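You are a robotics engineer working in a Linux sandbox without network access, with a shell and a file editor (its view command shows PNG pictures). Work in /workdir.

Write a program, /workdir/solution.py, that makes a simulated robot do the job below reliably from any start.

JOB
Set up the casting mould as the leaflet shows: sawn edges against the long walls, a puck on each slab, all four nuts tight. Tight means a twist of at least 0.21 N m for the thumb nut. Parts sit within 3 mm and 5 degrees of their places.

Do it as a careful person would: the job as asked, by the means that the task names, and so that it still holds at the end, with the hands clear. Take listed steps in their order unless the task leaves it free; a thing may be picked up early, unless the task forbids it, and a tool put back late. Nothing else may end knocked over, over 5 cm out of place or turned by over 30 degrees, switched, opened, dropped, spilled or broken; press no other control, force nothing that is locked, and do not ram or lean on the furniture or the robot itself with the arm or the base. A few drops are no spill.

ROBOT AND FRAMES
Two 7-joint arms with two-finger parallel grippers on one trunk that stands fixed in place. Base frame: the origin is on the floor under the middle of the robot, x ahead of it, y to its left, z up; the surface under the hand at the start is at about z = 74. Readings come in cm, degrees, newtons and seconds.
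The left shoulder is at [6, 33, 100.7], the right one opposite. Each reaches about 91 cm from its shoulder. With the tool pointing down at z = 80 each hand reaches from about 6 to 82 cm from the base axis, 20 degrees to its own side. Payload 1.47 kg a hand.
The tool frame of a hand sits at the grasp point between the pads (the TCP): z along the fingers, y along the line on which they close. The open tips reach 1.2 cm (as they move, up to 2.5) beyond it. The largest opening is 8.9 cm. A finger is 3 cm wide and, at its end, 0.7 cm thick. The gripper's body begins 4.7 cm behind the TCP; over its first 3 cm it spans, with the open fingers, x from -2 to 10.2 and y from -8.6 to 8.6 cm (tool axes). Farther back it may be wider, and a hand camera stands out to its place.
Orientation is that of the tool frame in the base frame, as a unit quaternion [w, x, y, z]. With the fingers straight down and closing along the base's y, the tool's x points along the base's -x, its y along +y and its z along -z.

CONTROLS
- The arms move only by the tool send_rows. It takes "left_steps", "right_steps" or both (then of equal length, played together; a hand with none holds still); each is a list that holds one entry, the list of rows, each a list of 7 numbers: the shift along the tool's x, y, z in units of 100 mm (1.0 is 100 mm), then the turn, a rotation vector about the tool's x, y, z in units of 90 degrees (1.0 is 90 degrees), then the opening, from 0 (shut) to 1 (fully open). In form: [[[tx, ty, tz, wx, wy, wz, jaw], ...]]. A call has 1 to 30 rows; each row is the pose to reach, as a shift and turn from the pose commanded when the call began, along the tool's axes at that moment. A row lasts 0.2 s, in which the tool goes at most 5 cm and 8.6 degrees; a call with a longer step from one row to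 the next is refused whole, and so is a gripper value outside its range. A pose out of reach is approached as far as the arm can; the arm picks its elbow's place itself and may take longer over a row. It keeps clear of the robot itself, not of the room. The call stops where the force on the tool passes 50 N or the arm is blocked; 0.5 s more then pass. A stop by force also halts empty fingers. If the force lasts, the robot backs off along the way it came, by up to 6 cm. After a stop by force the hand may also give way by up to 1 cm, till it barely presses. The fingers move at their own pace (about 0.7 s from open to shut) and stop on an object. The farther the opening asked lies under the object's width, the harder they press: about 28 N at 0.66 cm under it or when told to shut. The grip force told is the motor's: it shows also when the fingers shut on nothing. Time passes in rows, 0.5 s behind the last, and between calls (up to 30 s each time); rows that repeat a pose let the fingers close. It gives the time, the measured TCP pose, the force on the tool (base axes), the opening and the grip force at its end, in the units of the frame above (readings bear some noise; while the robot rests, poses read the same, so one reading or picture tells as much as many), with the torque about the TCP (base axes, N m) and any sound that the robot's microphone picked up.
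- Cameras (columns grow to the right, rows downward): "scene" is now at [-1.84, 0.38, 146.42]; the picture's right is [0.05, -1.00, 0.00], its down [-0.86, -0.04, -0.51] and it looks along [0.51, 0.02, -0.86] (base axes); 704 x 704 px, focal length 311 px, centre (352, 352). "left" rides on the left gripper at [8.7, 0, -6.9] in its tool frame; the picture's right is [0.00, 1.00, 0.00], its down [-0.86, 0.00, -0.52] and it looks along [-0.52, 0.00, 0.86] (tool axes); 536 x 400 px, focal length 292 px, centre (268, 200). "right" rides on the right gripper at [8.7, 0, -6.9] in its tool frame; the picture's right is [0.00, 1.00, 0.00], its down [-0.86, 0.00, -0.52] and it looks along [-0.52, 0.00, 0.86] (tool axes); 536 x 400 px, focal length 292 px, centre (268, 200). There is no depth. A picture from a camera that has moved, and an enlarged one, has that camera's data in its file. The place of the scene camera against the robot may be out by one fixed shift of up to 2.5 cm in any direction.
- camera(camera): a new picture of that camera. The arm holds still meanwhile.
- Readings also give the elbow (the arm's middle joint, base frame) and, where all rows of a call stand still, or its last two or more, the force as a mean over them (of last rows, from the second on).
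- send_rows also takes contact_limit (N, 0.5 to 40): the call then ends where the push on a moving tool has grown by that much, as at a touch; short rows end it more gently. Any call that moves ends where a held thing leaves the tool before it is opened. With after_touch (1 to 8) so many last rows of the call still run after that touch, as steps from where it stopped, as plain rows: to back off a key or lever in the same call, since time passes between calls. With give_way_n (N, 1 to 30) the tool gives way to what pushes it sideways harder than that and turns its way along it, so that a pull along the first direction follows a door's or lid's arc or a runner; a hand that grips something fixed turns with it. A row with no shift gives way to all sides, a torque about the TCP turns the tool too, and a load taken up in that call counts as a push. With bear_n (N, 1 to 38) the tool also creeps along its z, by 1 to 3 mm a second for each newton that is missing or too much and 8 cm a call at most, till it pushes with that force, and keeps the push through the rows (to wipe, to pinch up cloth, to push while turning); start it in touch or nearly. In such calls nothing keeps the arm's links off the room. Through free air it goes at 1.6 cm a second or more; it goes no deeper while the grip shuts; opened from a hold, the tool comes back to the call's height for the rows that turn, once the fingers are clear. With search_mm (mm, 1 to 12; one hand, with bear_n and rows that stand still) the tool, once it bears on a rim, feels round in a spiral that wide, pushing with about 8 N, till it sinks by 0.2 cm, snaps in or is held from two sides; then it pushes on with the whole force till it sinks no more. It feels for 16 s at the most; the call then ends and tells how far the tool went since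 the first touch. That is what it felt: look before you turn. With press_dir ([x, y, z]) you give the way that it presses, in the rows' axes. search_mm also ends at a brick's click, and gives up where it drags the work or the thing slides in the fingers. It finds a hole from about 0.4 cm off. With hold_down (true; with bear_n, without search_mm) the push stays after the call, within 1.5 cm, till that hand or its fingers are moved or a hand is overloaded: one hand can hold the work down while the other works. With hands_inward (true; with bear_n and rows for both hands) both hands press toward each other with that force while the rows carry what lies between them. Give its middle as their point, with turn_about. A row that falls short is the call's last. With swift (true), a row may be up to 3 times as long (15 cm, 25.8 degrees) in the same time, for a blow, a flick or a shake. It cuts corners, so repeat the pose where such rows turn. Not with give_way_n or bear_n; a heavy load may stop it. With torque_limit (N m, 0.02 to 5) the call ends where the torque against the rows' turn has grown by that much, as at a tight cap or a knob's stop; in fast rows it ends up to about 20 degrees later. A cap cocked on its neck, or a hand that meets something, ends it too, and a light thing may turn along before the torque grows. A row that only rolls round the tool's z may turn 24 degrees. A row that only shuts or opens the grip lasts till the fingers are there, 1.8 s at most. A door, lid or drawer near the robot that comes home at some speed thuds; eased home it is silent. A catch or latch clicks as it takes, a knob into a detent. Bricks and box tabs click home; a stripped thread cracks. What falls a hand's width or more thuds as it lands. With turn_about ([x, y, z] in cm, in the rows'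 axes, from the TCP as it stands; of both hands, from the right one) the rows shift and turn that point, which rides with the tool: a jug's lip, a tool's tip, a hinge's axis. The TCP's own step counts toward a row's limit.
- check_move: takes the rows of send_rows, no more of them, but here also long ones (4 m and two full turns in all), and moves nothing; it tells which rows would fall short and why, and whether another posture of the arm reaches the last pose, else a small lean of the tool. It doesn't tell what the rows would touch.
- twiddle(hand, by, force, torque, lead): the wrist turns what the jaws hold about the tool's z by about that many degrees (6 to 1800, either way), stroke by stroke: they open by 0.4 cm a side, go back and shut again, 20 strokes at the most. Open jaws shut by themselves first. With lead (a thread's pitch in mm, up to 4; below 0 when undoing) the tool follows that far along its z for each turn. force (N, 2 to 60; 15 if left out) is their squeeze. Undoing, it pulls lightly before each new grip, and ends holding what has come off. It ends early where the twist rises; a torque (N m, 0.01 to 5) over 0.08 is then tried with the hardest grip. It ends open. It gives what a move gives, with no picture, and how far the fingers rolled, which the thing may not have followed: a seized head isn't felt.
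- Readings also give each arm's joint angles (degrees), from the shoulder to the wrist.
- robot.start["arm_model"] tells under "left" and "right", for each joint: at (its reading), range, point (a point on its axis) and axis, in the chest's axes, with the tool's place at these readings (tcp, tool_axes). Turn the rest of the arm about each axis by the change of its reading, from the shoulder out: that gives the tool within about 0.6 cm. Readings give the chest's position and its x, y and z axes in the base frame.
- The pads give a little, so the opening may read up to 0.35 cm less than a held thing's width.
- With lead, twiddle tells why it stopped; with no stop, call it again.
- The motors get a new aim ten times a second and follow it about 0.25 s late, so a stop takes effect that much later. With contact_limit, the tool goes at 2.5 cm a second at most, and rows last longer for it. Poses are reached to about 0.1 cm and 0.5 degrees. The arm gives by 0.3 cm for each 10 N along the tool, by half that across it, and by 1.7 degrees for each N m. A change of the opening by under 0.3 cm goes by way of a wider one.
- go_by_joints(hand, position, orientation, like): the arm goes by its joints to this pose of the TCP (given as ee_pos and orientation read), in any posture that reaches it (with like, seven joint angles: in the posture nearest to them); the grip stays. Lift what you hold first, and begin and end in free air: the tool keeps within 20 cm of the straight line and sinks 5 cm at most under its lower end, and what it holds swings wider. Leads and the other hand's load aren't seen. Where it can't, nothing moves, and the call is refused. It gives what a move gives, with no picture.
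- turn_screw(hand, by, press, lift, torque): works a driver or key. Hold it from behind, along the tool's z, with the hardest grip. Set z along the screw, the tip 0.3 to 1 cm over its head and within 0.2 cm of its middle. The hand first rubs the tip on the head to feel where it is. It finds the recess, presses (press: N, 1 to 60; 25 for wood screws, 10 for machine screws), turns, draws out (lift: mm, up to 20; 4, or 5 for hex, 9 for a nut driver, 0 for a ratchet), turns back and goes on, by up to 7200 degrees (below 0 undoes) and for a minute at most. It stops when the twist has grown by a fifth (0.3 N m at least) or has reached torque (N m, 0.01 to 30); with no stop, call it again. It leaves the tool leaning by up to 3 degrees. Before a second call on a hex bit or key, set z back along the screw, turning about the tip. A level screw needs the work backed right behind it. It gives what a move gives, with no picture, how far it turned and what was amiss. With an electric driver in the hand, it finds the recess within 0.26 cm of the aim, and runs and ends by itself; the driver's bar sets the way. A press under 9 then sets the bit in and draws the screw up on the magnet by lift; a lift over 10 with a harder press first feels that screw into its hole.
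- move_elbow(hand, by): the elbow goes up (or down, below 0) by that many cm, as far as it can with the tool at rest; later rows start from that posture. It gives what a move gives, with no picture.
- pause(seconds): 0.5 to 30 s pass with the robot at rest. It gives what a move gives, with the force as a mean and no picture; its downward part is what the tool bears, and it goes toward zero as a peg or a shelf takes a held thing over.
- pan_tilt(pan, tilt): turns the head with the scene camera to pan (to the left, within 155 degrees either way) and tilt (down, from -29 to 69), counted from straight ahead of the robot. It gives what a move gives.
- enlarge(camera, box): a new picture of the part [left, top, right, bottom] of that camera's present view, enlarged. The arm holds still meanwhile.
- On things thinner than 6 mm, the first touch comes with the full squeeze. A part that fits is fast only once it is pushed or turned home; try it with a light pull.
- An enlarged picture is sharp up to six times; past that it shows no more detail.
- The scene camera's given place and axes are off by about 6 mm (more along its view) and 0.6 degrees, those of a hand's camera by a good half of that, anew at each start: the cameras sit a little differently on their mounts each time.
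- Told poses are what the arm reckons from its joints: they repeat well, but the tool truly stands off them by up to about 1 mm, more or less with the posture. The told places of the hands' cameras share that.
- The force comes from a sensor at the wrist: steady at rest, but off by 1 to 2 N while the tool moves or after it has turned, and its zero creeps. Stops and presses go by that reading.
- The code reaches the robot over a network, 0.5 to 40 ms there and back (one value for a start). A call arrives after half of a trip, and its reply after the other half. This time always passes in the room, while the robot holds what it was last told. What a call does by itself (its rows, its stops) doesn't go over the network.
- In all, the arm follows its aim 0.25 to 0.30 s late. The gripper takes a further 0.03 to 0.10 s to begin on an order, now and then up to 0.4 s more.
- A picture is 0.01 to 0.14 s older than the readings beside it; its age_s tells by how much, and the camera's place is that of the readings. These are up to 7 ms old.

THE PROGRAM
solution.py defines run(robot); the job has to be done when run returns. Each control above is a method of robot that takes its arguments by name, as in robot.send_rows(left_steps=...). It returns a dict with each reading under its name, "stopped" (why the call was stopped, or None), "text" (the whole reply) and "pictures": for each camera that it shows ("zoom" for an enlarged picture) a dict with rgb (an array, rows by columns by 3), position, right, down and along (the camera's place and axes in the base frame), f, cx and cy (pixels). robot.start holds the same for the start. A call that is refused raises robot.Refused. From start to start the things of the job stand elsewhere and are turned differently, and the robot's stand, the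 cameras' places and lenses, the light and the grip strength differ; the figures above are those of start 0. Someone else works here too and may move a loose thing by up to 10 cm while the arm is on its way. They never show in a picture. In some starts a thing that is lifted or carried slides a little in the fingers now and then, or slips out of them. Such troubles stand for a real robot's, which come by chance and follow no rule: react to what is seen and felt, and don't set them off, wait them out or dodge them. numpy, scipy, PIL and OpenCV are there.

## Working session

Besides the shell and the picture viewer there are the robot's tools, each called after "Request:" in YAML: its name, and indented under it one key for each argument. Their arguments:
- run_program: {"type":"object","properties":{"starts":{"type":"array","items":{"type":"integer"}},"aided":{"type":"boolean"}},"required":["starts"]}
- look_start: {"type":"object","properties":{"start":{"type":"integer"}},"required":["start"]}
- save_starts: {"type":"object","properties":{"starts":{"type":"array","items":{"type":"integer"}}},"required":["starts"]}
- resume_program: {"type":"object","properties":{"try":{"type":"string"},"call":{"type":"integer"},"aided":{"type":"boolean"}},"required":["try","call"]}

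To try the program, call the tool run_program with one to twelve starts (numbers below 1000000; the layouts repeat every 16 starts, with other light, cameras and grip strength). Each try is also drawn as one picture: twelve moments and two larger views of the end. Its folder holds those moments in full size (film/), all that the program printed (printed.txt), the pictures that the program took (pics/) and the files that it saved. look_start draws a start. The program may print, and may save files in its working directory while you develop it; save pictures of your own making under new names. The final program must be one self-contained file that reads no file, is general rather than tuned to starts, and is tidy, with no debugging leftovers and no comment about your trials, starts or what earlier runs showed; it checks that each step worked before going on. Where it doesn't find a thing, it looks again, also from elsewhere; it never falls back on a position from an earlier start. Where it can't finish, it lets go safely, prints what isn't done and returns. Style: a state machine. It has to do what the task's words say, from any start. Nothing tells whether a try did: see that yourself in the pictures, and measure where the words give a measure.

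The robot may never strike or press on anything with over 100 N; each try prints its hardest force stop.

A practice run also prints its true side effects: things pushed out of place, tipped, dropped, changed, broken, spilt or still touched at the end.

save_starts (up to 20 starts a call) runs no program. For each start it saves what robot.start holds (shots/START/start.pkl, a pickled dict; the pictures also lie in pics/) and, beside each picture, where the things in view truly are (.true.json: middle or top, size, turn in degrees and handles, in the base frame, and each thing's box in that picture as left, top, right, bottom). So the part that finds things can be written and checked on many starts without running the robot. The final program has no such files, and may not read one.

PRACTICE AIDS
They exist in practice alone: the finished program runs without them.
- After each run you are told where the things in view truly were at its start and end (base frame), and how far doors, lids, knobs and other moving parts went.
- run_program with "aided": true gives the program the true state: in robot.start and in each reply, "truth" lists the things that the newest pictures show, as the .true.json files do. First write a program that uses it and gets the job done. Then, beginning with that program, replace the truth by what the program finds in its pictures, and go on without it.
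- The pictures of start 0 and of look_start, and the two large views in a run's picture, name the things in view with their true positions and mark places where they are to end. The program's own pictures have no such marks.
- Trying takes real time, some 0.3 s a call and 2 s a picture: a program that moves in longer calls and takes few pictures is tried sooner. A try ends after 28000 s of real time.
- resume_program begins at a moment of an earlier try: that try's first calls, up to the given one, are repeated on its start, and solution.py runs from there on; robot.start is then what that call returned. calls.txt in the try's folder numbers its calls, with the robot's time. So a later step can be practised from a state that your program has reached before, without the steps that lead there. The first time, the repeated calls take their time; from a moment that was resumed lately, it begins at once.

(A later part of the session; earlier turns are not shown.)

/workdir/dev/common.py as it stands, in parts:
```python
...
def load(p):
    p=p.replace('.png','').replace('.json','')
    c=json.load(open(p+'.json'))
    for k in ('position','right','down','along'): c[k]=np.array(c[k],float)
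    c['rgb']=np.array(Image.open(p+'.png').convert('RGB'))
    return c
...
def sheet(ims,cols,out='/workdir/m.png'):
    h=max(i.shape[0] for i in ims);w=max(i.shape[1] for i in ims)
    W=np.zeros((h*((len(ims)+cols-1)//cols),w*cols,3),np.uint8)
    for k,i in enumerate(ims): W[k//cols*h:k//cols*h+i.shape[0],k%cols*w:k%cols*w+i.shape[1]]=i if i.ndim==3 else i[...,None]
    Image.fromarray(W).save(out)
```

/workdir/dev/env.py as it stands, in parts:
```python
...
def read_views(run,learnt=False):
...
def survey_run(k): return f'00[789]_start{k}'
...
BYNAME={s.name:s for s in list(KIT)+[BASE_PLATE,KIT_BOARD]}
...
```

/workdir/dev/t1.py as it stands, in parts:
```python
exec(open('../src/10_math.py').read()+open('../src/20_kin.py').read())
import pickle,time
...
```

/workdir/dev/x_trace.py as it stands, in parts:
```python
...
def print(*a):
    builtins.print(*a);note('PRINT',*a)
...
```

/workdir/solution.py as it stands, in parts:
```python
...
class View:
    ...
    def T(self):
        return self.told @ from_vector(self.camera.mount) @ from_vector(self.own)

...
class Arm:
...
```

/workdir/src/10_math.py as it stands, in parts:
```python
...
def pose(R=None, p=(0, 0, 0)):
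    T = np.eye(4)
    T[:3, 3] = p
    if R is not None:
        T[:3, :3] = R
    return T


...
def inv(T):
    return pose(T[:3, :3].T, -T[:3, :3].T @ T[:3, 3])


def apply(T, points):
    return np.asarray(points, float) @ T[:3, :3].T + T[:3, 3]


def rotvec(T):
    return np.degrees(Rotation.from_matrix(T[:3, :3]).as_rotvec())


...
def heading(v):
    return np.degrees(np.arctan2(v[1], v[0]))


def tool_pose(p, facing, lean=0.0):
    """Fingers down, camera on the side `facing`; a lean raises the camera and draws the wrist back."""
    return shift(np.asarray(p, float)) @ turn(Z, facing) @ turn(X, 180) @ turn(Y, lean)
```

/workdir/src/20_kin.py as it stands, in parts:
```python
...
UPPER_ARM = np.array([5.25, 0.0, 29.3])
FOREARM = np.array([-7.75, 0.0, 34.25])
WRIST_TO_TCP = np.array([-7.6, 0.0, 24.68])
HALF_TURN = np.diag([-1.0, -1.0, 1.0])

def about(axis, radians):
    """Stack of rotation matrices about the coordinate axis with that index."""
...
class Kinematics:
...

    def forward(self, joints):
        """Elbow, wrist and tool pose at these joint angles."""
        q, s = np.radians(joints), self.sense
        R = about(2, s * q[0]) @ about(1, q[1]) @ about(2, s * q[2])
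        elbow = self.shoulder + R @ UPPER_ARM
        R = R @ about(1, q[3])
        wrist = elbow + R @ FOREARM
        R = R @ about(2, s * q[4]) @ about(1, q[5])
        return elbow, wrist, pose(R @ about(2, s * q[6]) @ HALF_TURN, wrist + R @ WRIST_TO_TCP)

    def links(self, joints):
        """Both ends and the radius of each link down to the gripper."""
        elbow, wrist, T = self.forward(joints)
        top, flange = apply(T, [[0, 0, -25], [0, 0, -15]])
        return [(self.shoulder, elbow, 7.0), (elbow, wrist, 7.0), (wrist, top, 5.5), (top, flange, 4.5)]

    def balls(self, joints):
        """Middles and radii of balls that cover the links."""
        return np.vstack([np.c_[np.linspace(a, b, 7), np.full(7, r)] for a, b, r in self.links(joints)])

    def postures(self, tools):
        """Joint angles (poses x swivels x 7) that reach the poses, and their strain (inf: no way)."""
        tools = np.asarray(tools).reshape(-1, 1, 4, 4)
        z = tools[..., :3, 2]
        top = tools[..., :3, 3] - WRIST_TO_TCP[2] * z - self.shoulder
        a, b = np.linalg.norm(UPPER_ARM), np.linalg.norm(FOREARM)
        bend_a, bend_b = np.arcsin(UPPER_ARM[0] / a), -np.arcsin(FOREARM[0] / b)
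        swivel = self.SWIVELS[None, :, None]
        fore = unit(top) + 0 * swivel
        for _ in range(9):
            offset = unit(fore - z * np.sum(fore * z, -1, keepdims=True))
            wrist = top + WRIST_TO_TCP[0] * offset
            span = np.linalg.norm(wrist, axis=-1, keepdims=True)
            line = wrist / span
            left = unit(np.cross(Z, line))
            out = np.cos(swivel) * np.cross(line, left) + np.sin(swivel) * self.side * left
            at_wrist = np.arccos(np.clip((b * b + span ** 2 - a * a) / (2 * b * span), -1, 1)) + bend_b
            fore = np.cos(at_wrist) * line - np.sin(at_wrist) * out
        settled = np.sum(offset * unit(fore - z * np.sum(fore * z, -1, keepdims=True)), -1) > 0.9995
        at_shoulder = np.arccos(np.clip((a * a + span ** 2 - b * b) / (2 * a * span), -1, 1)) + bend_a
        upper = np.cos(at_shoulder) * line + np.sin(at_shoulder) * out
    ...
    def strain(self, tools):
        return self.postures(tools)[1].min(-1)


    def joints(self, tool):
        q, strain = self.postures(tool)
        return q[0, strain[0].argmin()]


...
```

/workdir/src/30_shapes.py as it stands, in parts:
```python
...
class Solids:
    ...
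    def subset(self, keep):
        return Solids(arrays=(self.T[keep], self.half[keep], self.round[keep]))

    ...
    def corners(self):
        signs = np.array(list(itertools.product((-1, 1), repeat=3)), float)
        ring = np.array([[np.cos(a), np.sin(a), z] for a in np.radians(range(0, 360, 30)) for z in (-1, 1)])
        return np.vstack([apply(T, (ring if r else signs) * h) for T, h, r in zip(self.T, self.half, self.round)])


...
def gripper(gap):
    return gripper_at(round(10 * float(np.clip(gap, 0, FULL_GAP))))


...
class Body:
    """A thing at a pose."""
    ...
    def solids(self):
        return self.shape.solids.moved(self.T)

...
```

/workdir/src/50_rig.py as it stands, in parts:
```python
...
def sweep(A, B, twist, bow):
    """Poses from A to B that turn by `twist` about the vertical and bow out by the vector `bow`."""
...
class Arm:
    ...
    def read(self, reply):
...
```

```bash
cd /workdir && cat src/50_rig.py dev/x_trace.py dev/x_collect.py dev/env.py dev/build.py dev/t8.py dev/t12.py dev/t16.py dev/mont.py
```

```text
# ---------------------------------------------------------------------------
# The robot: arms, moves and pictures
# ---------------------------------------------------------------------------

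ROWS_PER_CALL = 20


class Trouble(Exception):
    """A step did not go as planned."""


def line(A, B, step=4.0, spin=8.0):
    """Poses from A (left out) to B, at most `step` cm and `spin` degrees apart."""
    distance, degrees = apart(A, B)
    n = int(max(1, np.ceil(distance / step), np.ceil(degrees / spin)))
    return [between(A, B, k / n) for k in range(1, n + 1)]


def sweep(A, B, twist, bow):
    """Poses from A to B that turn by `twist` about the vertical and bow out by the vector `bow`."""
    tilt = rotvec(turn(Z, -twist) @ B @ inv(A))
    length = np.linalg.norm(B[:3, 3] - A[:3, 3]) + np.pi * np.linalg.norm(bow)
    n = int(max(1, np.ceil(length / 4.5), np.ceil((abs(twist) + np.linalg.norm(tilt)) / 8.2)))
    return [pose((turn(Z, s * twist) @ turn(tilt, s) @ A)[:3, :3],
                 A[:3, 3] + s * (B[:3, 3] - A[:3, 3]) + np.sin(np.pi * s) * bow) for s in np.arange(1, n + 1) / n]


class Arm:
    def __init__(self, name, start):
        self.name, self.camera = name, Camera(name)
        self.kinematics = Kinematics(start["arm_model"][name], start["chest position"])
        self.side = self.kinematics.side
        self.rest = tool_pose(self.kinematics.shoulder + [30, 16 * self.side, 1], -20 * self.side, 10)
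        self.held, self.grip = None, None
        self.read(start)
        self.jaw = self.gap

    def read(self, reply):
        w, *xyz = reply[f"{self.name}_orientation"]
        self.T = pose(Rotation.from_quat([*xyz, w]).as_matrix(), reply[f"{self.name}_ee_pos"])
        self.gap, self.squeeze = reply[f"{self.name}_finger_gap"], reply[f"{self.name}_grip_force"]
        self.force, self.torque, self.joints = (np.array(reply[f"{self.name}_{key}"], float)
                                                for key in ("wrist_force", "torque", "joint angles"))
        if self.held:
            self.held.T = self.T @ self.grip

    def take(self, body):
        self.held, self.grip = body, inv(self.T) @ body.T

    def load(self):
        """The gripper with what it holds, in the tool's frame."""
        return Hull.joined([gripper(self.gap)] + ([self.held.shape.hull.moved(self.grip)] if self.held else []))

    def links(self):
        return Solids([rod(a - 0.6 * r * unit(b - a), b + 0.6 * r * unit(b - a), r)
                       for a, b, r in self.kinematics.links(self.joints)])

    def reaches(self, poses):
        return bool(np.isfinite(self.kinematics.strain(poses)).all())


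class Rig:
    def __init__(self, robot):
        self.robot = robot
        self.arms = self.left, self.right = Arm("left", robot.start), Arm("right", robot.start)
        self.head = Camera("scene")
        self.overview = None

    def other(self, arm):
        return self.right if arm is self.left else self.left

    def call(self, control, **arguments):
        try:
            reply = getattr(self.robot, control)(**arguments)
        except self.robot.Refused as refusal:
            raise Trouble(f"{control} was refused: {refusal}") from None
        for arm in self.arms:
            if f"{arm.name}_ee_pos" in reply:
                arm.read(reply)
        return reply

    def play(self, paths, **options):
        """Takes each arm through its list of poses. Returns why that ended early, or None."""
        count = max(len(path) for path in paths.values())
        for first in range(0, count, ROWS_PER_CALL):
            steps = {}
            for arm, path in paths.items():
                poses = (list(path) + [path[-1]] * (count - len(path)))[first:first + ROWS_PER_CALL]
                jaw = float(np.clip(arm.jaw / FULL_GAP, 0, 1))
                rows = [to_vector(inv(arm.T) @ T) / [10, 10, 10, 90, 90, 90] for T in poses]
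                steps[f"{arm.name}_steps"] = [[row.tolist() + [jaw] for row in rows]]
            stopped = self.call("send_rows", **steps, **options)["stopped"]
            if stopped:
                return stopped
        return None

    def move(self, arm, goal, step=4.0, **options):
        return self.play({arm: line(arm.T, goal, step)}, **options)

    def set_jaw(self, arm, gap):
        arm.jaw = gap
        self.play({arm: [arm.T] * 2})

    def route(self, arm, goal, obstacles, cruise):
        """A free way to the goal, as low and as straight as can be, or None."""
        start, load, other = arm.T, arm.load(), self.other(arm)
        obstacles = Hull.joined([obstacles, other.load().moved(other.T)])
        other_links = other.kinematics.balls(other.joints)
        ends = [load.moved(T) for T in (start, goal)]
        end_gaps = [hull.gap(obstacles) for hull in ends]
        x, y, z, w = Rotation.from_matrix((goal @ inv(start))[:3, :3]).as_quat(canonical=True)
        twist = np.degrees(2 * np.arctan2(z, w))
        home = unit((arm.kinematics.shoulder - (start[:3, 3] + goal[:3, 3]) / 2) * [1, 1, 0])

        def clear(T, joints):
            need = min(1.5, *(g - 0.1 + 0.1 * max(0, apart(T, E)[0] - 5) for g, E in zip(end_gaps, (start, goal))))
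            return (load.moved(T).gap(obstacles, 1.6) > need
                    and gap_between_balls(arm.kinematics.balls(joints), other_links) > 0)

        for bow, above, turning in itertools.product((0, 5, 12, -8, 22), (-99, 0, 6, 16),
                                                     (twist, twist - np.copysign(360, twist))):
            rises = [max(0, cruise + above - hull.points[:, 2].min()) for hull in ends]
            A, B = (shift(rise * (Z + 0.04 * max(bow, 0) * home)) @ T for rise, T in zip(rises, (start, goal)))
            path = ((line(start, A) if rises[0] else []) + sweep(A, B, turning, bow * home)
                    + (line(B, goal) if rises[1] else []))
            q, strain = arm.kinematics.postures(path)
            q = q[np.arange(len(q)), strain.argmin(1)]
            if (np.isfinite(strain.min(1)).all() and np.abs(np.diff(np.r_[arm.joints[6], q[:, 6]])).max() < 180
                    and all(map(clear, path, q))):
                return path
        return None

    def travel(self, arm, goal, obstacles, cruise):
        """Goes to the goal round the obstacles; `cruise` is a height that clears the kit."""
        for _ in range(3):
            distance, degrees = apart(arm.T, goal)
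            if distance < 0.5 and degrees < 1.5:
                return
            path = self.route(arm, goal, obstacles, cruise)
            if path is None:
                raise Trouble(f"no free way for the {arm.name} hand")
            stopped = self.play({arm: path})
            if stopped:
                raise Trouble(stopped)
        if apart(arm.T, goal)[0] > 1.0:
            raise Trouble(f"the {arm.name} hand fell short")

    def swing(self, arm, goal):
        """Goes by the joints, through free air, into the posture that suits the goal."""
        *xyz, w = Rotation.from_matrix(goal[:3, :3]).as_quat().tolist()
        self.call("go_by_joints", hand=arm.name, position=goal[:3, 3].tolist(), orientation=[w, *xyz],
                  like=arm.kinematics.joints(goal).tolist())

    def view_of(self, picture, camera):
        parts = [solids for arm in self.arms
                 for solids in (gripper(arm.gap).solids.moved(arm.T).grown(0.25), arm.links())]
        view = View(picture, camera, Solids.joined(parts))
        for arm in self.arms:
            if camera is arm.camera:
                view.told = arm.T @ HAND_CAMERA
        return view

    def snap(self, camera):
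        view = self.view_of(self.call("camera", camera=camera.name)["pictures"][camera.name], camera)
        if camera is self.head:
            self.overview = view
        return view

    def zoom(self, points):
        """An enlarged picture from the head that takes in these points."""
        size = self.overview.size
        pixels = self.overview.project(points)
        side = int(np.clip(np.ptp(pixels, axis=0).max() + 8, size.min() / 6, size.min()))
        left, top = np.clip((pixels.min(0) + pixels.max(0) - side) / 2, 0, size - side).astype(int).tolist()
        reply = self.call("enlarge", camera="scene", box=[left, top, left + side, top + side])
        return self.view_of(reply["pictures"]["zoom"], self.head)
import pickle,time,sys,io,builtins
np.set_printoptions(precision=2,suppress=True,linewidth=200)
_tr=open('trace.txt','w');_n=[0,0.0];_views=open('views.pkl','wb');_nv=[0]
def note(*a):
    builtins.print(f'#{_n[0]} {_n[1]:.0f}s',*a,file=_tr);_tr.flush()
def print(*a):
    builtins.print(*a);note('PRINT',*a)
_call=Rig.call
def _traced(self,control,**kw):
    _n[0]+=1
    try: r=_call(self,control,**kw)
    except Trouble as e: note('REFUSED',e);raise
    _n[1]=r.get('time_s',_n[1])
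    if control in('camera','enlarge'): return r
    opts={k:v for k,v in kw.items() if not k.endswith('steps') and k not in('position','orientation','like')}
    extra=[l for l in r['text'].split('\n') if not l.startswith(('left_','right_','left joints','right joints','chest','head','time','stops so'))]
    for a in self.arms:
        if a.name+'_steps' in kw or kw.get('hand')==a.name:
            st=kw.get(a.name+'_steps')
            note('  >',a.name[0],control if not st else f'{len(st[0])}r',opts or '','p',a.T[:3,3],'z',a.T[:3,2],'f',a.force,'t',a.torque,'gap',a.gap,a.squeeze,'q',a.joints.round().astype(int),*extra)
    return r
Rig.call=_traced
_view_of=Rig.view_of
def _kept(self,picture,camera):
    v=_view_of(self,picture,camera);v.n=_nv[0];_nv[0]+=1;note('  > view',v.n,camera.name)
    pickle.dump(dict(png=cv2.imencode('.jpg',v.raw[...,::-1],[cv2.IMWRITE_JPEG_QUALITY,97,cv2.IMWRITE_JPEG_SAMPLING_FACTOR,cv2.IMWRITE_JPEG_SAMPLING_FACTOR_444])[1],told=v.told,f=v.f,centre=v.centre,cam=camera.name,blockers=(v.blockers.T,v.blockers.half,v.blockers.round),mount=camera.mount.copy(),balance=camera.balance.copy(),call=_n[0],tools={a.name:(a.T,a.gap,a.joints) for a in self.arms}),_views);_views.flush()
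    return v
Rig.view_of=_kept
import pickle
def run(robot):
    rig=Rig(robot);log=[]
    keep=lambda v,t:v
    for a in rig.arms: rig.swing(a,a.rest)
    rig.call('pan_tilt',pan=0,tilt=50)
    v=keep(rig.snap(rig.head),'all')
    sc,P=spot_plate(v,77.15);print(sc,to_vector(P))
    for y0,y1 in ((15,60),(-25,25),(-58,-15)):
        keep(rig.zoom(apply(P,list(itertools.product((-27,14),(y0,y1),(-3,2))))),'zoom')
    keep(rig.zoom(apply(P,list(itertools.product((12,22),(-25,25),(-3,28))))),'leaf')
    ob=Hull(Solids([block(-40,60,-80,80,-20,6),block(10,30,-24,24,0,28)])).moved(P)
    for a in rig.arms:
        s=a.side
        for tag,t,d,fa,le in (('side',(-8,43*s,0),32,-5*s,31),('side',(-6,30*s,0),28,-50*s,42),('plate',(0,3*s,0),27,-55*s,55),('plate',(-3,0,0),26,-10*s,42),('front',(-18,12*s,0),27,-10*s,31)):
            C=[]
            for df,dl in itertools.product(range(-60,61,10),range(-30,31,5)):
                T=tool_pose((0,0,0),fa+df,le+dl);T=shift(apply(P,t)-apply(T@HAND_CAMERA,d*Z))@T
                C.append((T,abs(df)/30+abs(dl)/10))
            cost=a.kinematics.strain([c[0] for c in C])+[c[1] for c in C]
            for i in np.argsort(cost):
                if a.load().moved(C[i][0]).gap(ob)>1.5: break
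            try: rig.travel(a,C[i][0],ob,85)
            except Trouble as e: print(tag,e,cost[i])
            keep(rig.snap(a.camera),tag)
        rig.travel(a,a.rest,ob,85)
from common import *
import sys,time
for _f in sorted(glob.glob('/workdir/src/[0-9]*.py')): exec(compile(open(_f).read(),_f,'exec'))
np.set_printoptions(precision=3,suppress=True,linewidth=170)
def draw(v,outs,sc=2,tol=.7):
    im=cv2.resize(v.raw,None,fx=sc,fy=sc,interpolation=cv2.INTER_CUBIC)
    for o in outs:
        if o.view is not v or not len(o.points): continue
        m,w,_=o.misfit()
        for p,f,e in zip(v.project(w),o.found,m):
            c=(0,255,0) if f and abs(e)<tol else ((255,0,0) if e>0 else (0,255,255)) if f else (255,0,255)
            cv2.circle(im,tuple(np.round(((p+.5)*sc-.5)*8).astype(int)),8,c,-1,cv2.LINE_AA,3)
    return im
def read_views(run,learnt=False):
    f=open(glob.glob(f'/workdir/runs/{run}/views.pkl')[0],'rb');V=[];cams={n:Camera(n) for n in ('left','right','scene')}
    while True:
        try: d=pickle.load(f)
        except Exception: break
        T=d['told'] if d['cam']=='scene' else d['tools'][d['cam']][0]@HAND_CAMERA;c=cams[d['cam']]
        v=View(dict(rgb=cv2.imdecode(d['png'],1)[...,::-1].copy(),position=T[:3,3],right=T[:3,0],down=T[:3,1],along=T[:3,2],f=d['f'],cx=d['centre'][0]+.5,cy=d['centre'][1]+.5),c,Solids(arrays=d['blockers']))
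        if learnt: c.mount[:]=d['mount'];c.balance[:]=d['balance']
        v.tools=d['tools'];v.n=len(V);V.append(v)
    return V,cams
NAMES={'long mould wall':LONG_WALL,'short mould wall':SHORT_WALL,'red live-edge slab':RED_SLAB,'yellow live-edge slab':YELLOW_SLAB,'hold-down puck':PUCK,'clamp bar':BAR,'thumb nut':NUT}
def truth(start):
    out=[]
    for f in glob.glob(f'/workdir/shots/{start%16}/pics/*.true.json'):
        for t in json.load(open(f))['things']:
            if not any(np.allclose(t['centre'],o['centre']) for o in out): t['shape']=NAMES[t['name']];out.append(t)
    return out
def survey_run(k): return f'00[789]_start{k}'
CENTRE={0:(51,-3),1:(76,7),3:(76,7),8:(76,7),2:(71,7),4:(71,7),5:(71,-3),7:(71,-3),6:(76,2),9:(76,-3),15:(76,-3),10:(71,-8),11:(71,2),12:(66,-8),13:(66,12),14:(66,-3)}
def calibrated(k):
    V,cams=read_views(survey_run(k));P,B,C,O=pickle.load(open('/workdir/dev/cal.pkl','rb'))[k]
    for n,(m,b) in C.items(): cams[n].mount[:]=m;cams[n].balance=b
    for v,o in zip(V,O): v.own[:]=o
    return V,cams,Body(BASE_PLATE,P),Body(KIT_BOARD,B)
BYNAME={s.name:s for s in list(KIT)+[BASE_PLATE,KIT_BOARD]}
def crops(V,b,sc,n=5,size=300,mask=False):
    ims=[];others=Solids.joined([c.solids() for c in sc if c is not b])
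    for v in best_views(V,b,sc,n):
        o=Outline(v,b,others).search(.1);px=v.project(apply(b.T,b.shape.corners));c=(px.min(0)+px.max(0))/2;w=np.ptp(px,axis=0).max()*.6+8;s=size/2/w
        M=np.array([[s,0,size/2-s*c[0]],[0,s,size/2-s*c[1]]]);im=cv2.warpAffine(v.raw,M,(size,size),flags=cv2.INTER_CUBIC)
        if mask: im=cv2.warpAffine((255*np.dstack([v.mask(b.shape.colour)]*3)).astype(np.uint8),M,(size,size))
        for p,f in zip(o.pixels,o.found): cv2.circle(im,tuple(((p*s+M[:,2])*8).astype(int)),7,(0,255,0) if f else (255,0,255),-1,cv2.LINE_AA,3)
        ims.append(im)
    return ims+[np.zeros((size,size,3),np.uint8)]*(n-len(ims))
import sys,glob
# python3 dev/build.py [extra files...]
parts=[open(f).read().strip('\n') for f in sorted(glob.glob('/workdir/src/[0-9]*.py'))+sys.argv[1:]]
s='\n\n\n'.join(parts)+'\n'
compile(s,'solution.py','exec')
open('/workdir/solution.py','w').write(s);print(len(s.split('\n')),'lines')
exec(open('env.py').read())
from multiprocessing import Pool
def one(k):
    V,cams=read_views(survey_run(k));t=time.time()
    H=[V[i] for i in (7,8,12,13) if i<len(V)]
    s0,T0=spot_plate(V[:1]);s,T=spot_plate(H)
    plate=Body(BASE_PLATE,T)
    calibrate(H,plate,stages=ROUGH+FINE[:1]);calibrate(H,plate)
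    balance_colours(V,plate)
    board=Body(KIT_BOARD,shift(*plate.p[:2],BOARD_TOP))
    align_head(V[2],T0[:3,3],plate,board)
    balance_colours(V,plate)
    print(k,to_vector(plate.T)[[0,1,2,5]],cams['scene'].mount,*[c.balance[::2] for c in cams.values()])
    return k,(plate.T,board.T,{n:(c.mount,c.balance) for n,c in cams.items()},[v.own for v in V])
if __name__=='__main__':
    np.set_printoptions(precision=2)
    pickle.dump(dict(Pool(2).map(one,range(16,32))),open('cal.pkl','wb'))
exec(open('env.py').read())
from multiprocessing import Pool
def one(k):
    V,cams,plate,board=calibrated(k);V=V[1:4]+V[5:];sc=[plate,board];t=time.time();out=[]
    area=(plate.p[:2]+[-28,-56],plate.p[:2]+[16,64],79.5)
    for rnd in range(2):
        for s,n in KIT.items():
            m=n-sum(b.shape is s for b in sc)
            if m and (rnd or s in (LONG_WALL,BAR)+SLABS): sc+=find(V,s,sc,area,m)
        if not rnd:
            calibrate(V,plate,sc[2:],((.5,False),(.3,False)));calibrate(V,plate,sc[2:])
            sc=sc[:2]+[b for b in sc[2:] if b.score>.75]
    for s,n in KIT.items():
        F=[b for b in sc if b.shape is s]
        T=[x for x in truth(k) if x['shape'] is s];o=[]
        for b in F:
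            d=min([np.linalg.norm(b.p-x['centre']) for x in T]+[9]);x=min(T,key=lambda x:np.linalg.norm(b.p-x['centre']))
            tl=angle(b.T[:3,2],Z);tt=x['tilt']
            if s not in(NUT,)+SLABS: tl=min(tl,180-tl);tt=min(tt,180-tt)
            o.append(f'{100*b.score:.0f}'+(f'(t{tl:.0f})' if d>2 and s is NUT else f'[d{d:.2f} t{tl:.0f}/{tt}]' if d>.2 or abs(tl-tt)>4 else ''))
        out.append(s.name[:2]+' '+' '.join(o)+' MISSING'*(n-len(F)))
    print(k,f'{time.time()-t:.0f}s',' | '.join(out),flush=True)
    return k,[(b.shape.name,b.T) for b in sc]
if __name__=='__main__':
    K=[int(a) for a in sys.argv[1:]] or range(16,32)
    R=dict(Pool(2).map(one,K))
    if len(K)==16: pickle.dump(R,open('found.pkl','wb'))
exec(open('env.py').read())
from scipy.optimize import least_squares
ims=[]
for k in range(16,32):
    V,cams,plate,board=calibrated(k);v=V[4]
    m=(v.mask('white')>.5).astype(np.uint8);m[silhouettes(v,[plate])>0]=0
    cv2.fillConvexPoly(m,cv2.convexHull(v.project(apply(board.T,KIT_BOARD.corners[:8])).astype(np.int32)),0)
    n,l,st,_=cv2.connectedComponentsWithStats(cv2.morphologyEx(cv2.morphologyEx(m,cv2.MORPH_CLOSE,np.ones((3,3))),cv2.MORPH_OPEN,np.ones((5,5))));m=l==1+st[1:,4].argmax()
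    y,x=np.nonzero(m);C=np.array([[x[i],y[i]] for i in ((x+y).argmin(),(x-y).argmax(),(x+y).argmax(),(x-y).argmin())])
    mk=lambda q:shift(q[0],q[1],74.1)@turn(Z,q[2])@turn(Y,q[3])
    r=least_squares(lambda q:(v.project(apply(mk(q),[[0,q[4],q[5]],[0,-q[4],q[5]],[0,-q[4],0],[0,q[4],0]]))-C).ravel(),[plate.p[0]+13,plate.p[1],0,20,20,28])
    print(k,(r.x-[*plate.p[:2],0,0,0,0]).round(1),r.cost.round(1))
    g=lattice(np.arange(12,0,-.05),np.arange(0,-20,-.05));ims.append(View.sample(v.raw,v.project(apply(mk(r.x),np.dstack([0*g[...,0],g[...,1],g[...,0]])))))
sheet([cv2.resize(i,None,fx=.6,fy=.6,interpolation=cv2.INTER_AREA) for i in ims],4)
import sys
from PIL import Image
out=sys.argv[1]; cols=int(sys.argv[2]); sc=float(sys.argv[3]); fs=sys.argv[4:]
ims=[Image.open(f).convert('RGB') for f in fs]
ims=[i.resize((int(i.width*sc),int(i.height*sc)),Image.LANCZOS) for i in ims]
w=max(i.width for i in ims);h=max(i.height for i in ims)
W=Image.new('RGB',(cols*w,((len(ims)+cols-1)//cols)*h))
for k,i in enumerate(ims): W.paste(i,((k%cols)*w,(k//cols)*h))
W.save(out)
```

View /workdir/start0/pics/000_scene.png

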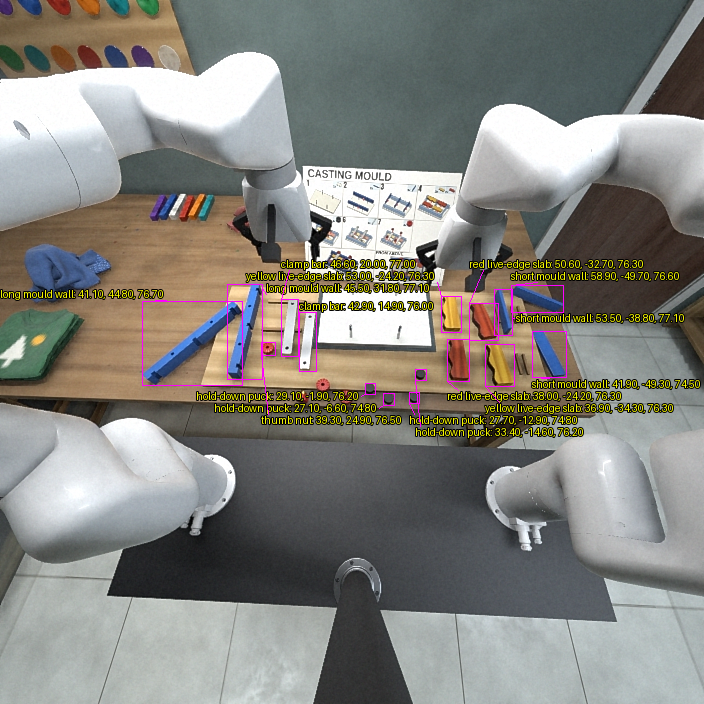

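```bash
cd /workdir/dev && cat common.py | head -40; cat > plan.py <<'E'
COL={'blue':(60,110,220),'red':(210,60,40),'yellow':(230,190,40),'steel':(170,170,170),'dark':(40,40,40),'white':(245,245,245),None:(190,150,100),'black':(0,0,0)}
def plan(bodies,box=(20,100,-65,65),s=4,hulls=(),label=''):
    x0,x1,y0,y1=box;im=np.full((int((x1-x0)*s),int((y1-y0)*s),3),(150,115,75),np.uint8)
    px=lambda p:np.c_[(y1-p[:,1])*s,(x1-p[:,0])*s].round().astype(np.int32)
    items=[(b.solids().subset([i]),COL[b.shape.colour]) for b in bodies for i in range(len(b.shape.solids.T))]
    items+=[(h.solids.subset([i]),(20,160,60)) for h in hulls for i in range(len(h.solids.T))]
    for so,c in sorted(items,key=lambda t:t[0].corners()[:,2].max()):
        h=cv2.convexHull(px(so.corners()));cv2.fillConvexPoly(im,h,c);cv2.polylines(im,[h],True,tuple(int(.6*k) for k in c),1)
    cv2.putText(im,label,(3,14),0,.5,(255,255,255))
    return im
E
echo "exec(open('/workdir/dev/plan.py').read())" >> env.py
cat > t17.py <<'E'
exec(open('env.py').read())
R=pickle.load(open('found.pkl','rb'));ims=[]
for k in range(16,32):
    B=[Body(BYNAME[n],T) for n,T in R[k]];c=B[1].p
    ims.append(plan(B,(c[0]-30,c[0]+20,c[1]-58,c[1]+62),4,label=f'{k-16} {c[0]:.0f},{c[1]:.0f} yaw {heading(B[0].T[:3,0]):.0f}'))
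sheet(ims,3)
E
export OMP_NUM_THREADS=1 OPENBLAS_NUM_THREADS=1; python3 t17.py
```

```text
import numpy as np, json, glob, os
from PIL import Image
def load(p):
    p=p.replace('.png','').replace('.json','')
    c=json.load(open(p+'.json'))
    for k in ('position','right','down','along'): c[k]=np.array(c[k],float)
    c['rgb']=np.array(Image.open(p+'.png').convert('RGB'))
    return c
def ray(c,u,v):
    d=c['along']+c['right']*(u-c['cx'])/c['f']+c['down']*(v-c['cy'])/c['f']
    return d/np.linalg.norm(d)
def onz(c,u,v,z):
    d=ray(c,u,v); return c['position']+d*(z-c['position'][2])/d[2]
def tri(obs):
    A=np.zeros((3,3));b=np.zeros(3)
    for c,u,v in obs:
        d=ray(c,u,v);M=np.eye(3)-np.outer(d,d);A+=M;b+=M@c['position']
    return np.linalg.solve(A,b)
def proj(c,P):
    q=np.asarray(P,float)-c['position']
    z=q@c['along']
    return np.stack([c['cx']+c['f']*(q@c['right'])/z,c['cy']+c['f']*(q@c['down'])/z],-1)
import cv2,pickle
def ortho(c,T,ur,vr,s=40,gamma=1,grid=1):
    """picture on the plane z=0 of T; u to right, v down"""
    u,v=np.meshgrid(np.arange(ur[0],ur[1],1/s),np.arange(vr[0],vr[1],1/s))
    P=np.stack([u,v,0*u],-1)@T[:3,:3].T+T[:3,3]
    m=(proj(c,P)-.5).astype(np.float32)
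    im=cv2.remap(c['rgb'],m[...,0],m[...,1],cv2.INTER_CUBIC)
    im=(255*(im/255.)**gamma).astype(np.uint8);o=im.copy()
    if grid:
        for a in np.arange(np.ceil(ur[0]),ur[1],grid): x=int((a-ur[0])*s);cv2.line(o,(x,0),(x,o.shape[0]),(0,255,0),1);cv2.putText(im,f'{a:g}',(x+1,10),0,.35,(255,255,0))
        for a in np.arange(np.ceil(vr[0]),vr[1],grid): y=int((a-vr[0])*s);cv2.line(o,(0,y),(o.shape[1],y),(0,255,0),1);cv2.putText(im,f'{a:g}',(1,y-1),0,.35,(255,255,0))
    return cv2.addWeighted(im,.8,o,.2,0)
def sheet(ims,cols,out='/workdir/m.png'):
    h=max(i.shape[0] for i in ims);w=max(i.shape[1] for i in ims)
    W=np.zeros((h*((len(ims)+cols-1)//cols),w*cols,3),np.uint8)
    for k,i in enumerate(ims): W[k//cols*h:k//cols*h+i.shape[0],k%cols*w:k%cols*w+i.shape[1]]=i if i.ndim==3 else i[...,None]
    Image.fromarray(W).save(out)
```

View /workdir/m.png

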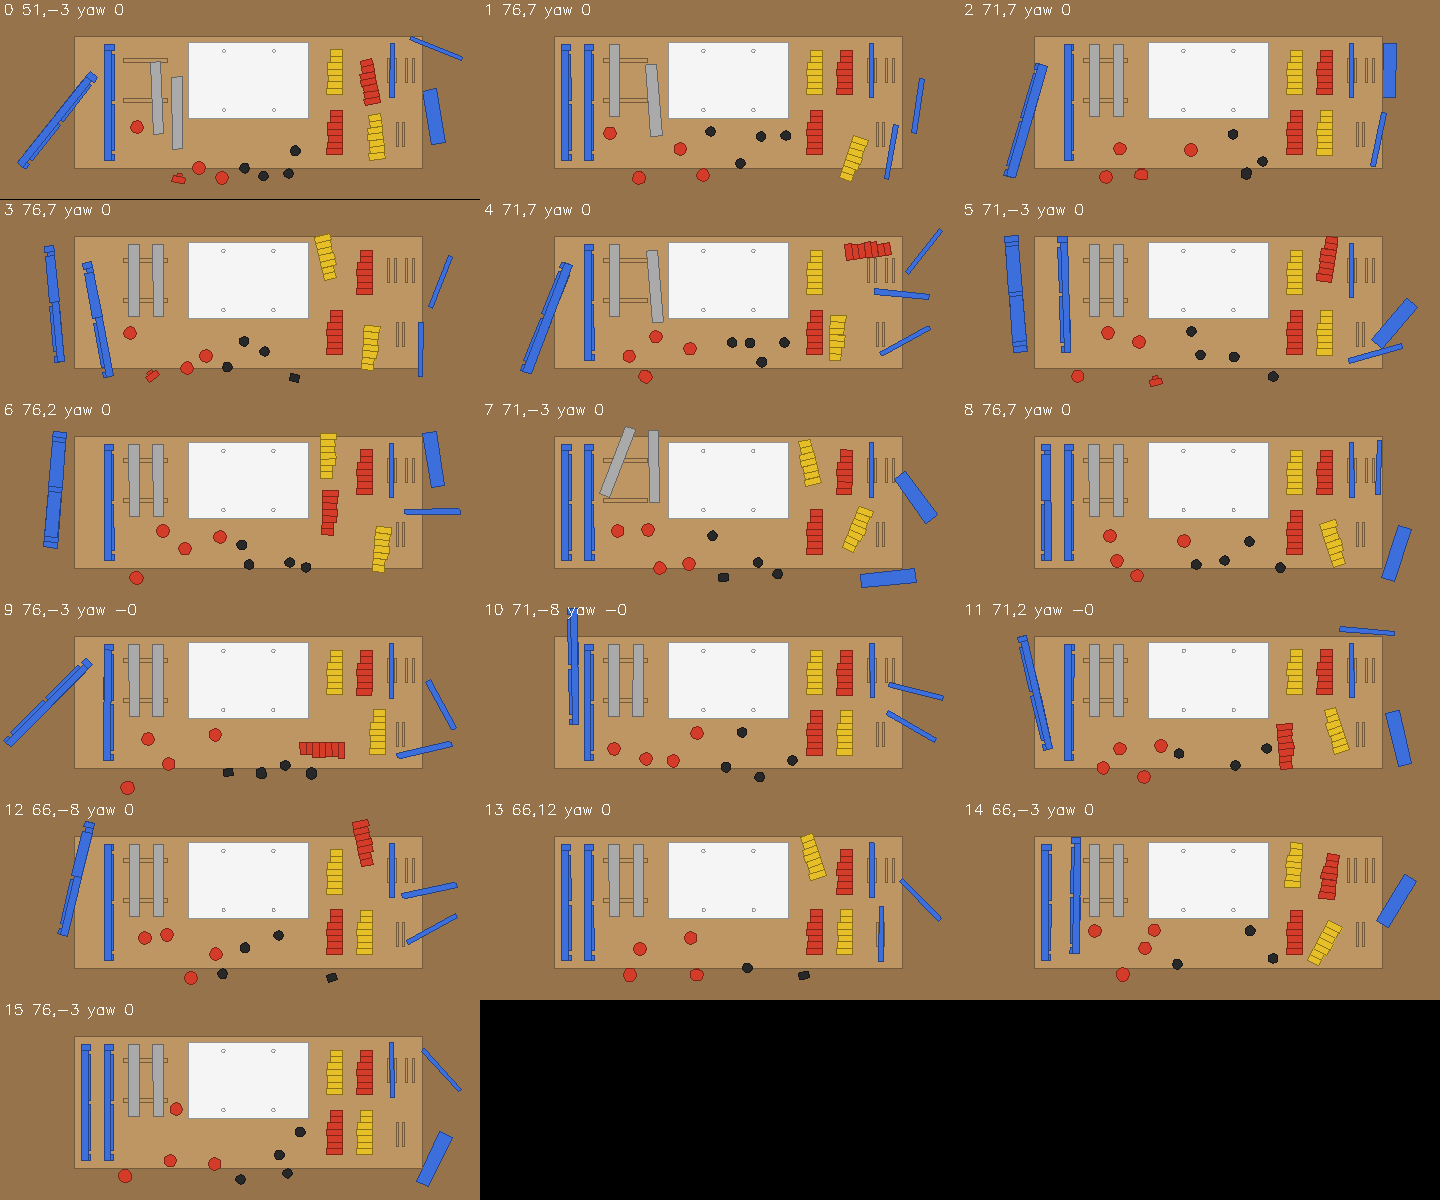

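```bash
cd /workdir && python3 - <<'E'
import pickle
s=pickle.load(open('shots/0/start.pkl','rb'))
print(s.keys()); print(s['arm_model']['left']['range'], s['arm_model']['right']['range'])
E
grep -il "check_move" runs/*/calls.txt; grep -ih -m6 "short\|posture" runs/00[2345]*/printed.txt | cut -c1-400 | head; ls runs/008_start16 runs/008_start16/film; head -30 runs/008_start16/trace.txt | cut -c1-260; head -5 runs/008_start16/calls.txt | cut -c1-200
```

```text
dict_keys(['stopped', 'text', 'time_s', 'left_ee_pos', 'left_orientation', 'left_wrist_force', 'left_torque', 'left_finger_gap', 'left_grip_force', 'left_joint angles', 'left_elbow', 'right_ee_pos', 'right_orientation', 'right_wrist_force', 'right_torque', 'right_finger_gap', 'right_grip_force', 'right_joint angles', 'right_elbow', 'chest position', 'chest axes', 'head pan, tilt', 'pictures', 'arm_model'])
[[-175.0, 175.0], [-116.0, 118.0], [-175.0, 175.0], [-3.0, 181.0], [-175.0, 175.0], [-95.0, 178.0], [-175.0, 175.0]] [[-175.0, 175.0], [-116.0, 118.0], [-175.0, 175.0], [-3.0, 181.0], [-175.0, 175.0], [-95.0, 178.0], [-175.0, 175.0]]
runs/008_start16:
calls.txt
film
film.png
pics
printed.txt
solution.py
trace.txt
views.pkl

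runs/008_start16/film:
00_0s.png
01_6s.png
02_6s.png
03_7s.png
04_14s.png
05_14s.png
06_21s.png
07_21s.png
08_27s.png
09_34s.png
10_34s.png
11_34s.png
#1 3s   > l go_by_joints {'hand': 'left'} p [ 35.96  49.   101.69] z [ 0.16 -0.06 -0.98] f [ 0.3 -0.1 -0.4] t [0.02 0.02 0.02] gap 8.88 0.1 q [ -3 -36 -24 140  -8  66 -41]
#2 6s   > r go_by_joints {'hand': 'right'} p [ 35.99 -49.01 101.7 ] z [ 0.17  0.06 -0.98] f [ 0.7 -0.3  0.7] t [0.02 0.12 0.03] gap 8.88 0.2 q [ -3 -36 -24 140  -8  66 -42]
#4 7s   > view 0 scene
#4 7s PRINT 0.65361464 [51.5  -2.5  77.15  0.    0.    0.  ]
#5 7s   > view 1 scene
#6 7s   > view 2 scene
#7 7s   > view 3 scene
#8 7s   > view 4 scene
#9 9s   > l 5r  p [39.77 40.9  98.74] z [ 0.51 -0.04 -0.86] f [ 0.  -0.4 -0.3] t [ 0.03 -0.09  0.05] gap 8.88 0.0 q [ -4 -49 -15 163   0  36 -22]
#10 9s   > view 5 left
#11 12s   > l 9r  p [42.02 33.51 93.65] z [ 0.34 -0.58 -0.74] f [ 0.2  0.  -0.1] t [-0.03 -0.05 -0.03] gap 8.88 0.0 q [ 38 -45 -58 156   6  39 -80]
#12 12s   > view 6 left
#13 14s   > l 6r  p [48.9  10.3  90.72] z [ 0.21 -0.79 -0.58] f [0.5 0.  0.1] t [-0.03 -0.03 -0.06] gap 8.88 0.1 q [105 -46 -88 146  23  10 -90]
#14 14s   > view 7 left
#15 17s   > l 10r  p [41.99 -1.24 91.77] z [ 0.66 -0.12 -0.74] f [-0.1 -0.6 -0.6] t [ 0.03 -0.14  0.06] gap 8.88 0.1 q [144  49 -89 142  60  16   4]
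#16 17s   > view 8 left
#17 18s   > l 4r  p [29.81 10.18 93.74] z [ 0.51 -0.09 -0.86] f [ 0.2 -0.5 -0.5] t [ 0.05 -0.06  0.05] gap 8.88 0.2 q [ 176   79 -118  164   60   56    0]
#18 18s   > view 9 left
#19 21s   > l 9r  p [ 35.8   48.91 101.61] z [ 0.16 -0.06 -0.99] f [ 0.  -0.2 -0.2] t [ 0.03 -0.04  0.03] gap 8.88 0.0 q [ 117   36 -156  139   24   71  -70]
#20 23s   > r 5r  p [ 39.77 -45.83  98.72] z [ 0.51  0.05 -0.86] f [ 0.5 -0.2  0.4] t [0.01 0.08 0.03] gap 8.88 0.1 q [ -5 -45 -22 160  -1  36 -29]
#21 23s   > view 10 right
#22 25s   > r 7r  p [ 40.94 -37.93  93.56] z [ 0.43  0.51 -0.75] f [ 0.4 -0.3  0. ] t [0.02 0.03 0.05] gap 8.88 0.1 q [ 27 -46 -56 159   5  37 -76]
#23 25s   > view 11 right
#24 27s   > r 6r  p [ 47.26 -14.7   90.69] z [ 0.34  0.74 -0.58] f [ 0.3 -0.5  0.2] t [0.01 0.02 0.06] gap 8.88 0.0 q [ 92 -47 -81 156  21   2 -85]
#25 27s   > view 12 right
#26 30s   > r 9r  p [41.9  -3.63 91.79] z [ 0.66  0.12 -0.74] f [ 0.4 -0.2 -0.2] t [0.02 0.03 0.04] gap 8.88 0.0 q [114  11 -53 131 119 -27 -75]
#27 30s   > view 13 right
#28 31s   > r 4r  p [ 29.78 -13.85  93.71] z [ 0.51 -0.08 -0.86] f [ 0.6 -0.6  0.1] t [0.07 0.09 0.04] gap 8.88 0.0 q [121 -17 -45 144 128 -59 -60]
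#29 31s   > view 14 right
#30 34s   > r 9r  p [ 35.88 -48.88 102.  ] z [ 0.16  0.05 -0.99] f [ 0.3 -0.4  0.3] t [0.04 0.04 0.02] gap 8.88 0.1 q [  84  -66  -59  118  125  -94 -166]
1 2.8 s go_by_joints
2 5.5 s go_by_joints
3 6.8 s pan_tilt
4 6.8 s camera
5 7.1 s enlarge
```

```bash
cd /workdir/dev && cat > t18.py <<'E'
exec(open('env.py').read())
np.set_printoptions(precision=0)
st=pickle.load(open('../shots/0/start.pkl','rb'))
def jac(K,q):
    T=K.forward(q)[2];J=np.zeros((6,7))
    for i in range(7):
        d=np.zeros(7);d[i]=.01;U=K.forward(q+d)[2];J[:,i]=np.r_[U[:3,3]-T[:3,3],rotvec(U@inv(T))]/.01
    return T,J
def sim(K,q,path,k=0,q0=None):
    q=q.copy()
    for G in path:
        for it in range(3):
            T,J=jac(K,q);e=np.r_[G[:3,3]-T[:3,3],rotvec(G@inv(T))];P=np.linalg.pinv(J)
            q+=P@e
    return q
for k in (17,20,26):
    V,c=read_views(survey_run(k))
    for n,I in (('left',range(5,9)),('right',range(10,14))):
        K=Arm(n,st).kinematics
        for i in I:
            A,_,qa=V[i].tools[n];B,_,qb=V[i+1].tools[n]
            x,y,z,w=Rotation.from_matrix((B@inv(A))[:3,:3]).as_quat(canonical=True)
            q=sim(K,qa,sweep(A,B,np.degrees(2*np.arctan2(z,w)),0*X))
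            print(k,n[0],qb,q-qb,'elbow',K.forward(qb)[0]-K.shoulder,K.forward(q)[0]-K.forward(qb)[0])
E
export OMP_NUM_THREADS=1 OPENBLAS_NUM_THREADS=1; python3 t18.py
```

```text
17 l [  -8.   21.  -12.  104.   57.   54. -104.] [ 1.  0. -1.  0.  0.  0. -0.] elbow [15.  3. 25.] [ 0. -0. -0.]
17 l [   5.   28.    1.  102.   82.   39. -114.] [-1.  0.  1.  0. -0. -1.  0.] elbow [18. -2. 23.] [ 0.  0. -0.]
17 l [ 68.  34. -44. 110.  48.   6. -18.] [-0. -0.  0.  0. -1. -0.  1.] elbow [ 11. -17.  22.] [0. 0. 0.]
17 l [ 120.   16. -100.  138.   32.   17.  -15.] [ 2. -2. -2.  1. -5. -1.  4.] elbow [ 1. -9. 28.] [0. 1. 0.]
17 r [ -3.  16.  -3. 112.  59.  41. -98.] [ 1. -0. -1. -0.  0.  0. -0.] elbow [13. -1. 27.] [-0.  0.  0.]
17 r [   6.   38.   10.   89.   69.   38. -105.] [ 1. -0. -1.  0.  1.  0. -0.] elbow [22.  3. 20.] [-0.  0.  0.]
17 r [ 77.  48. -52.  96.  43.  16.   0.] [ 0.  0. -0.  0.  0.  0. -0.] elbow [ 9. 22. 17.] [-0.  0. -0.]
17 r [108.  25. -80. 128.  33.  22.  -2.] [-0. -1.  0.  0. -2. -0.  1.] elbow [ 1. 14. 26.] [ 0. -0.  0.]
20 l [  -3.   16.  -21.  111.   59.   56. -108.] [ 1. -0. -1.  0.  0.  0. -0.] elbow [13.  3. 27.] [-0. -0.  0.]
20 l [  11.   22.   -8.  112.   86.   42. -118.] [-1. -0.  1.  0. -1. -0.  0.] elbow [16. -2. 25.] [ 0.  0. -0.]
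20 l [ 76.  28. -48. 120.  53.   3. -23.] [-2. -1.  2.  1. -6. -1.  5.] elbow [  8. -15.  24.] [0. 1. 0.]
20 l [ 136.   23. -116.  146.   46.   18.  -26.] [ 3. -2. -3.  1. -5. -2.  4.] elbow [ -4. -10.  28.] [0. 1. 0.]
20 r [  7.  10. -10. 120.  62.  39. -99.] [ 1.  0. -1. -0.  0.  0.  0.] elbow [10.  0. 28.] [ 0.  0. -0.]
20 r [  15.   31.    2.   98.   80.   38. -111.] [-1. -0.  1.  0. -0. -0. -0.] elbow [19.  5. 22.] [ 0. -0.  0.]
20 r [ 87.  49. -58. 101.  46.  17.   2.] [-0. -0. -0.  0. -0. -0.  0.] elbow [ 6. 24. 17.] [ 0. -0.  0.]
20 r [122.  29. -89. 132.  38.  22.  -2.] [ 0. -0.  0.  0. -1. -0.  1.] elbow [-3. 15. 26.] [ 0. -0.  0.]
26 l [  11.    7.  -13.  124.   64.   37. -100.] [ 1.  0. -1.  0.  0.  0. -0.] elbow [ 9. -1. 28.] [-0. -0.  0.]
26 l [  20.   29.   -2.  101.   84.   37. -112.] [-1. -0.  1.  0. -0. -0.  0.] elbow [18. -6. 23.] [0. 0. 0.]
26 l [ 90.  50. -60. 101.  46.  18.   4.] [ 0.  0.  0.  0. -0. -0.  0.] elbow [  4. -24.  17.] [-0. -0. -0.]
26 l [126.  32. -90. 132.  40.  24.   0.] [ 0. -1.  0.  0. -2. -1.  1.] elbow [ -5. -16.  25.] [0. 0. 0.]
26 r [  -2.   15.  -25.  112.   59.   58. -111.] [ 1.  0. -1. -0.  0.  0. -0.] elbow [12. -3. 27.] [ 0.  0. -0.]
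26 r [  10.   20.   -8.  115.   86.   43. -120.] [ 1.  0. -2.  0.  0.  0. -0.] elbow [15.  2. 26.] [-0.  0. -0.]
26 r [ 78.  25. -50. 124.  52.   2. -24.] [-1. -1.  1.  1. -4. -1.  3.] elbow [ 7. 14. 25.] [ 0. -0.  0.]
26 r [ 140.   26. -121.  148.   50.   21.  -31.] [ 5. -3. -5.  1. -6. -3.  4.] elbow [-5. 10. 28.] [ 0. -2.  1.]
```

```bash
cd /workdir && python3 - <<'E'
import re
p='src/20_kin.py';s=open(p).read()
a=s.index('    def forward(self, joints):');b=s.index('    def balls(self')
s=s[:a]+'''    def forward(self, joints):
        """A point on each joint's axis, these axes, and the tool's pose."""
        q = np.radians(joints)
        rolls, bends = about(2, self.sense * q), about(1, q)
        R, p, points, axes = np.eye(3), self.shoulder, np.zeros((7, 3)), np.zeros((7, 3))
        for k in range(7):
            p = p + R @ LINK_BEFORE[k]
            points[k], axes[k] = p, R[:, 1] if k % 2 else self.sense * R[:, 2]
            R = R @ (bends[k] if k % 2 else rolls[k])
        return points, axes, pose(R @ HALF_TURN, p)

    def follow(self, joints, path):
        """The joint angles with which the arm takes the poses one by one, as far as it gets."""
        q, passed = np.array(joints, float), []
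        for goal in path:
            before = q
            for _ in range(6):
                points, axes, T = self.forward(q)
                miss = np.r_[(goal[:3, 3] - T[:3, 3]) / 50, cv2.Rodrigues(goal[:3, :3] @ T[:3, :3].T)[0][:, 0]]
                if np.abs(miss).max() < 1e-3:
                    break
                J = np.c_[np.cross(axes, T[:3, 3] - points) / 50, axes]
                q = q + np.degrees(J @ np.linalg.solve(J.T @ J + 1e-4 * np.eye(6), miss))
            worse = self.room(q) < min(4, self.room(before)) or q[3] < min(STRAIGHT_ELBOW + 14, before[3])
            if worse or np.abs(miss).max() > 2e-3 or np.abs(q - before).max() > 40:
                break
            passed.append(q)
        return np.array(passed).reshape(-1, 7)

    def room(self, joints):
        """Degrees left to the nearest joint limit."""
        return np.minimum(joints - self.low, self.high - joints).min(-1)

    def links(self, joints):
        """Both ends and the radius of each link down to the gripper."""
        points, _, T = self.forward(joints)
        elbow, wrist, top, flange = *points[3:5], *apply(T, [[0, 0, -25], [0, 0, -15]])
        return [(self.shoulder, elbow, 7.0), (elbow, wrist, 7.0), (wrist, top, 5.5), (top, flange, 4.5)]

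'''+s[b:]
s=s.replace('HALF_TURN = np.diag([-1.0, -1.0, 1.0])','''LINK_BEFORE = np.array([0 * X, 0 * X, 0 * X, UPPER_ARM, FOREARM, 0 * X, WRIST_TO_TCP])
HALF_TURN = np.diag([-1.0, -1.0, 1.0])
STRAIGHT_ELBOW = 22.9''')
s=s.replace('''min(-1)


    def joints''','''min(-1)

    def joints''')
open(p,'w').write(s)
E
cd dev; cat > t18.py <<'E'
exec(open('env.py').read())
np.set_printoptions(precision=0)
st=pickle.load(open('../shots/0/start.pkl','rb'))
V,c=read_views(survey_run(26));K=Arm('left',st).kinematics
for i in range(5,9):
    A,_,qa=V[i].tools['left'];B,_,qb=V[i+1].tools['left']
    x,y,z,w=Rotation.from_matrix((B@inv(A))[:3,:3]).as_quat(canonical=True)
    P=sweep(A,B,np.degrees(2*np.arctan2(z,w)),0*X);t=time.time();q=K.follow(qa,P);print(len(P),len(q),q[-1]-qb,round(1000*(time.time()-t)))
T=np.array([tool_pose((60,0,80),a,30) for a in np.linspace(-180,180,1000)]);t=time.time();s=K.strain(T);print(time.time()-t);np.set_printoptions(precision=1);print(s[::40])
E
export OMP_NUM_THREADS=1 OPENBLAS_NUM_THREADS=1; python3 t18.py; python3 mont.py ../m.png 3 0.9 ../runs/008_start26/film/0[2479]*.png ../runs/008_start26/film/1*.png; python3 -c "
from PIL import Image;print(Image.open('/workdir/m.png').size)"
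```

```text
7 7 [ 1.  0. -1.  0.  0.  0. -0.] 9
6 6 [-1. -0.  1.  0. -0. -0.  0.] 3
9 9 [ 0.  0.  0.  0.  0. -0. -0.] 7
4 4 [ 0. -1. -0.  0. -2. -1.  1.] 2
0.04343008995056152
[inf inf 1.6 0.  0.  0.  0.1 0.3 0.5 0.6 0.5 0.5 0.3 0.1 0.1 0.1 0.  0.  0.5 3.  inf inf inf inf inf]
(1728, 720)
```

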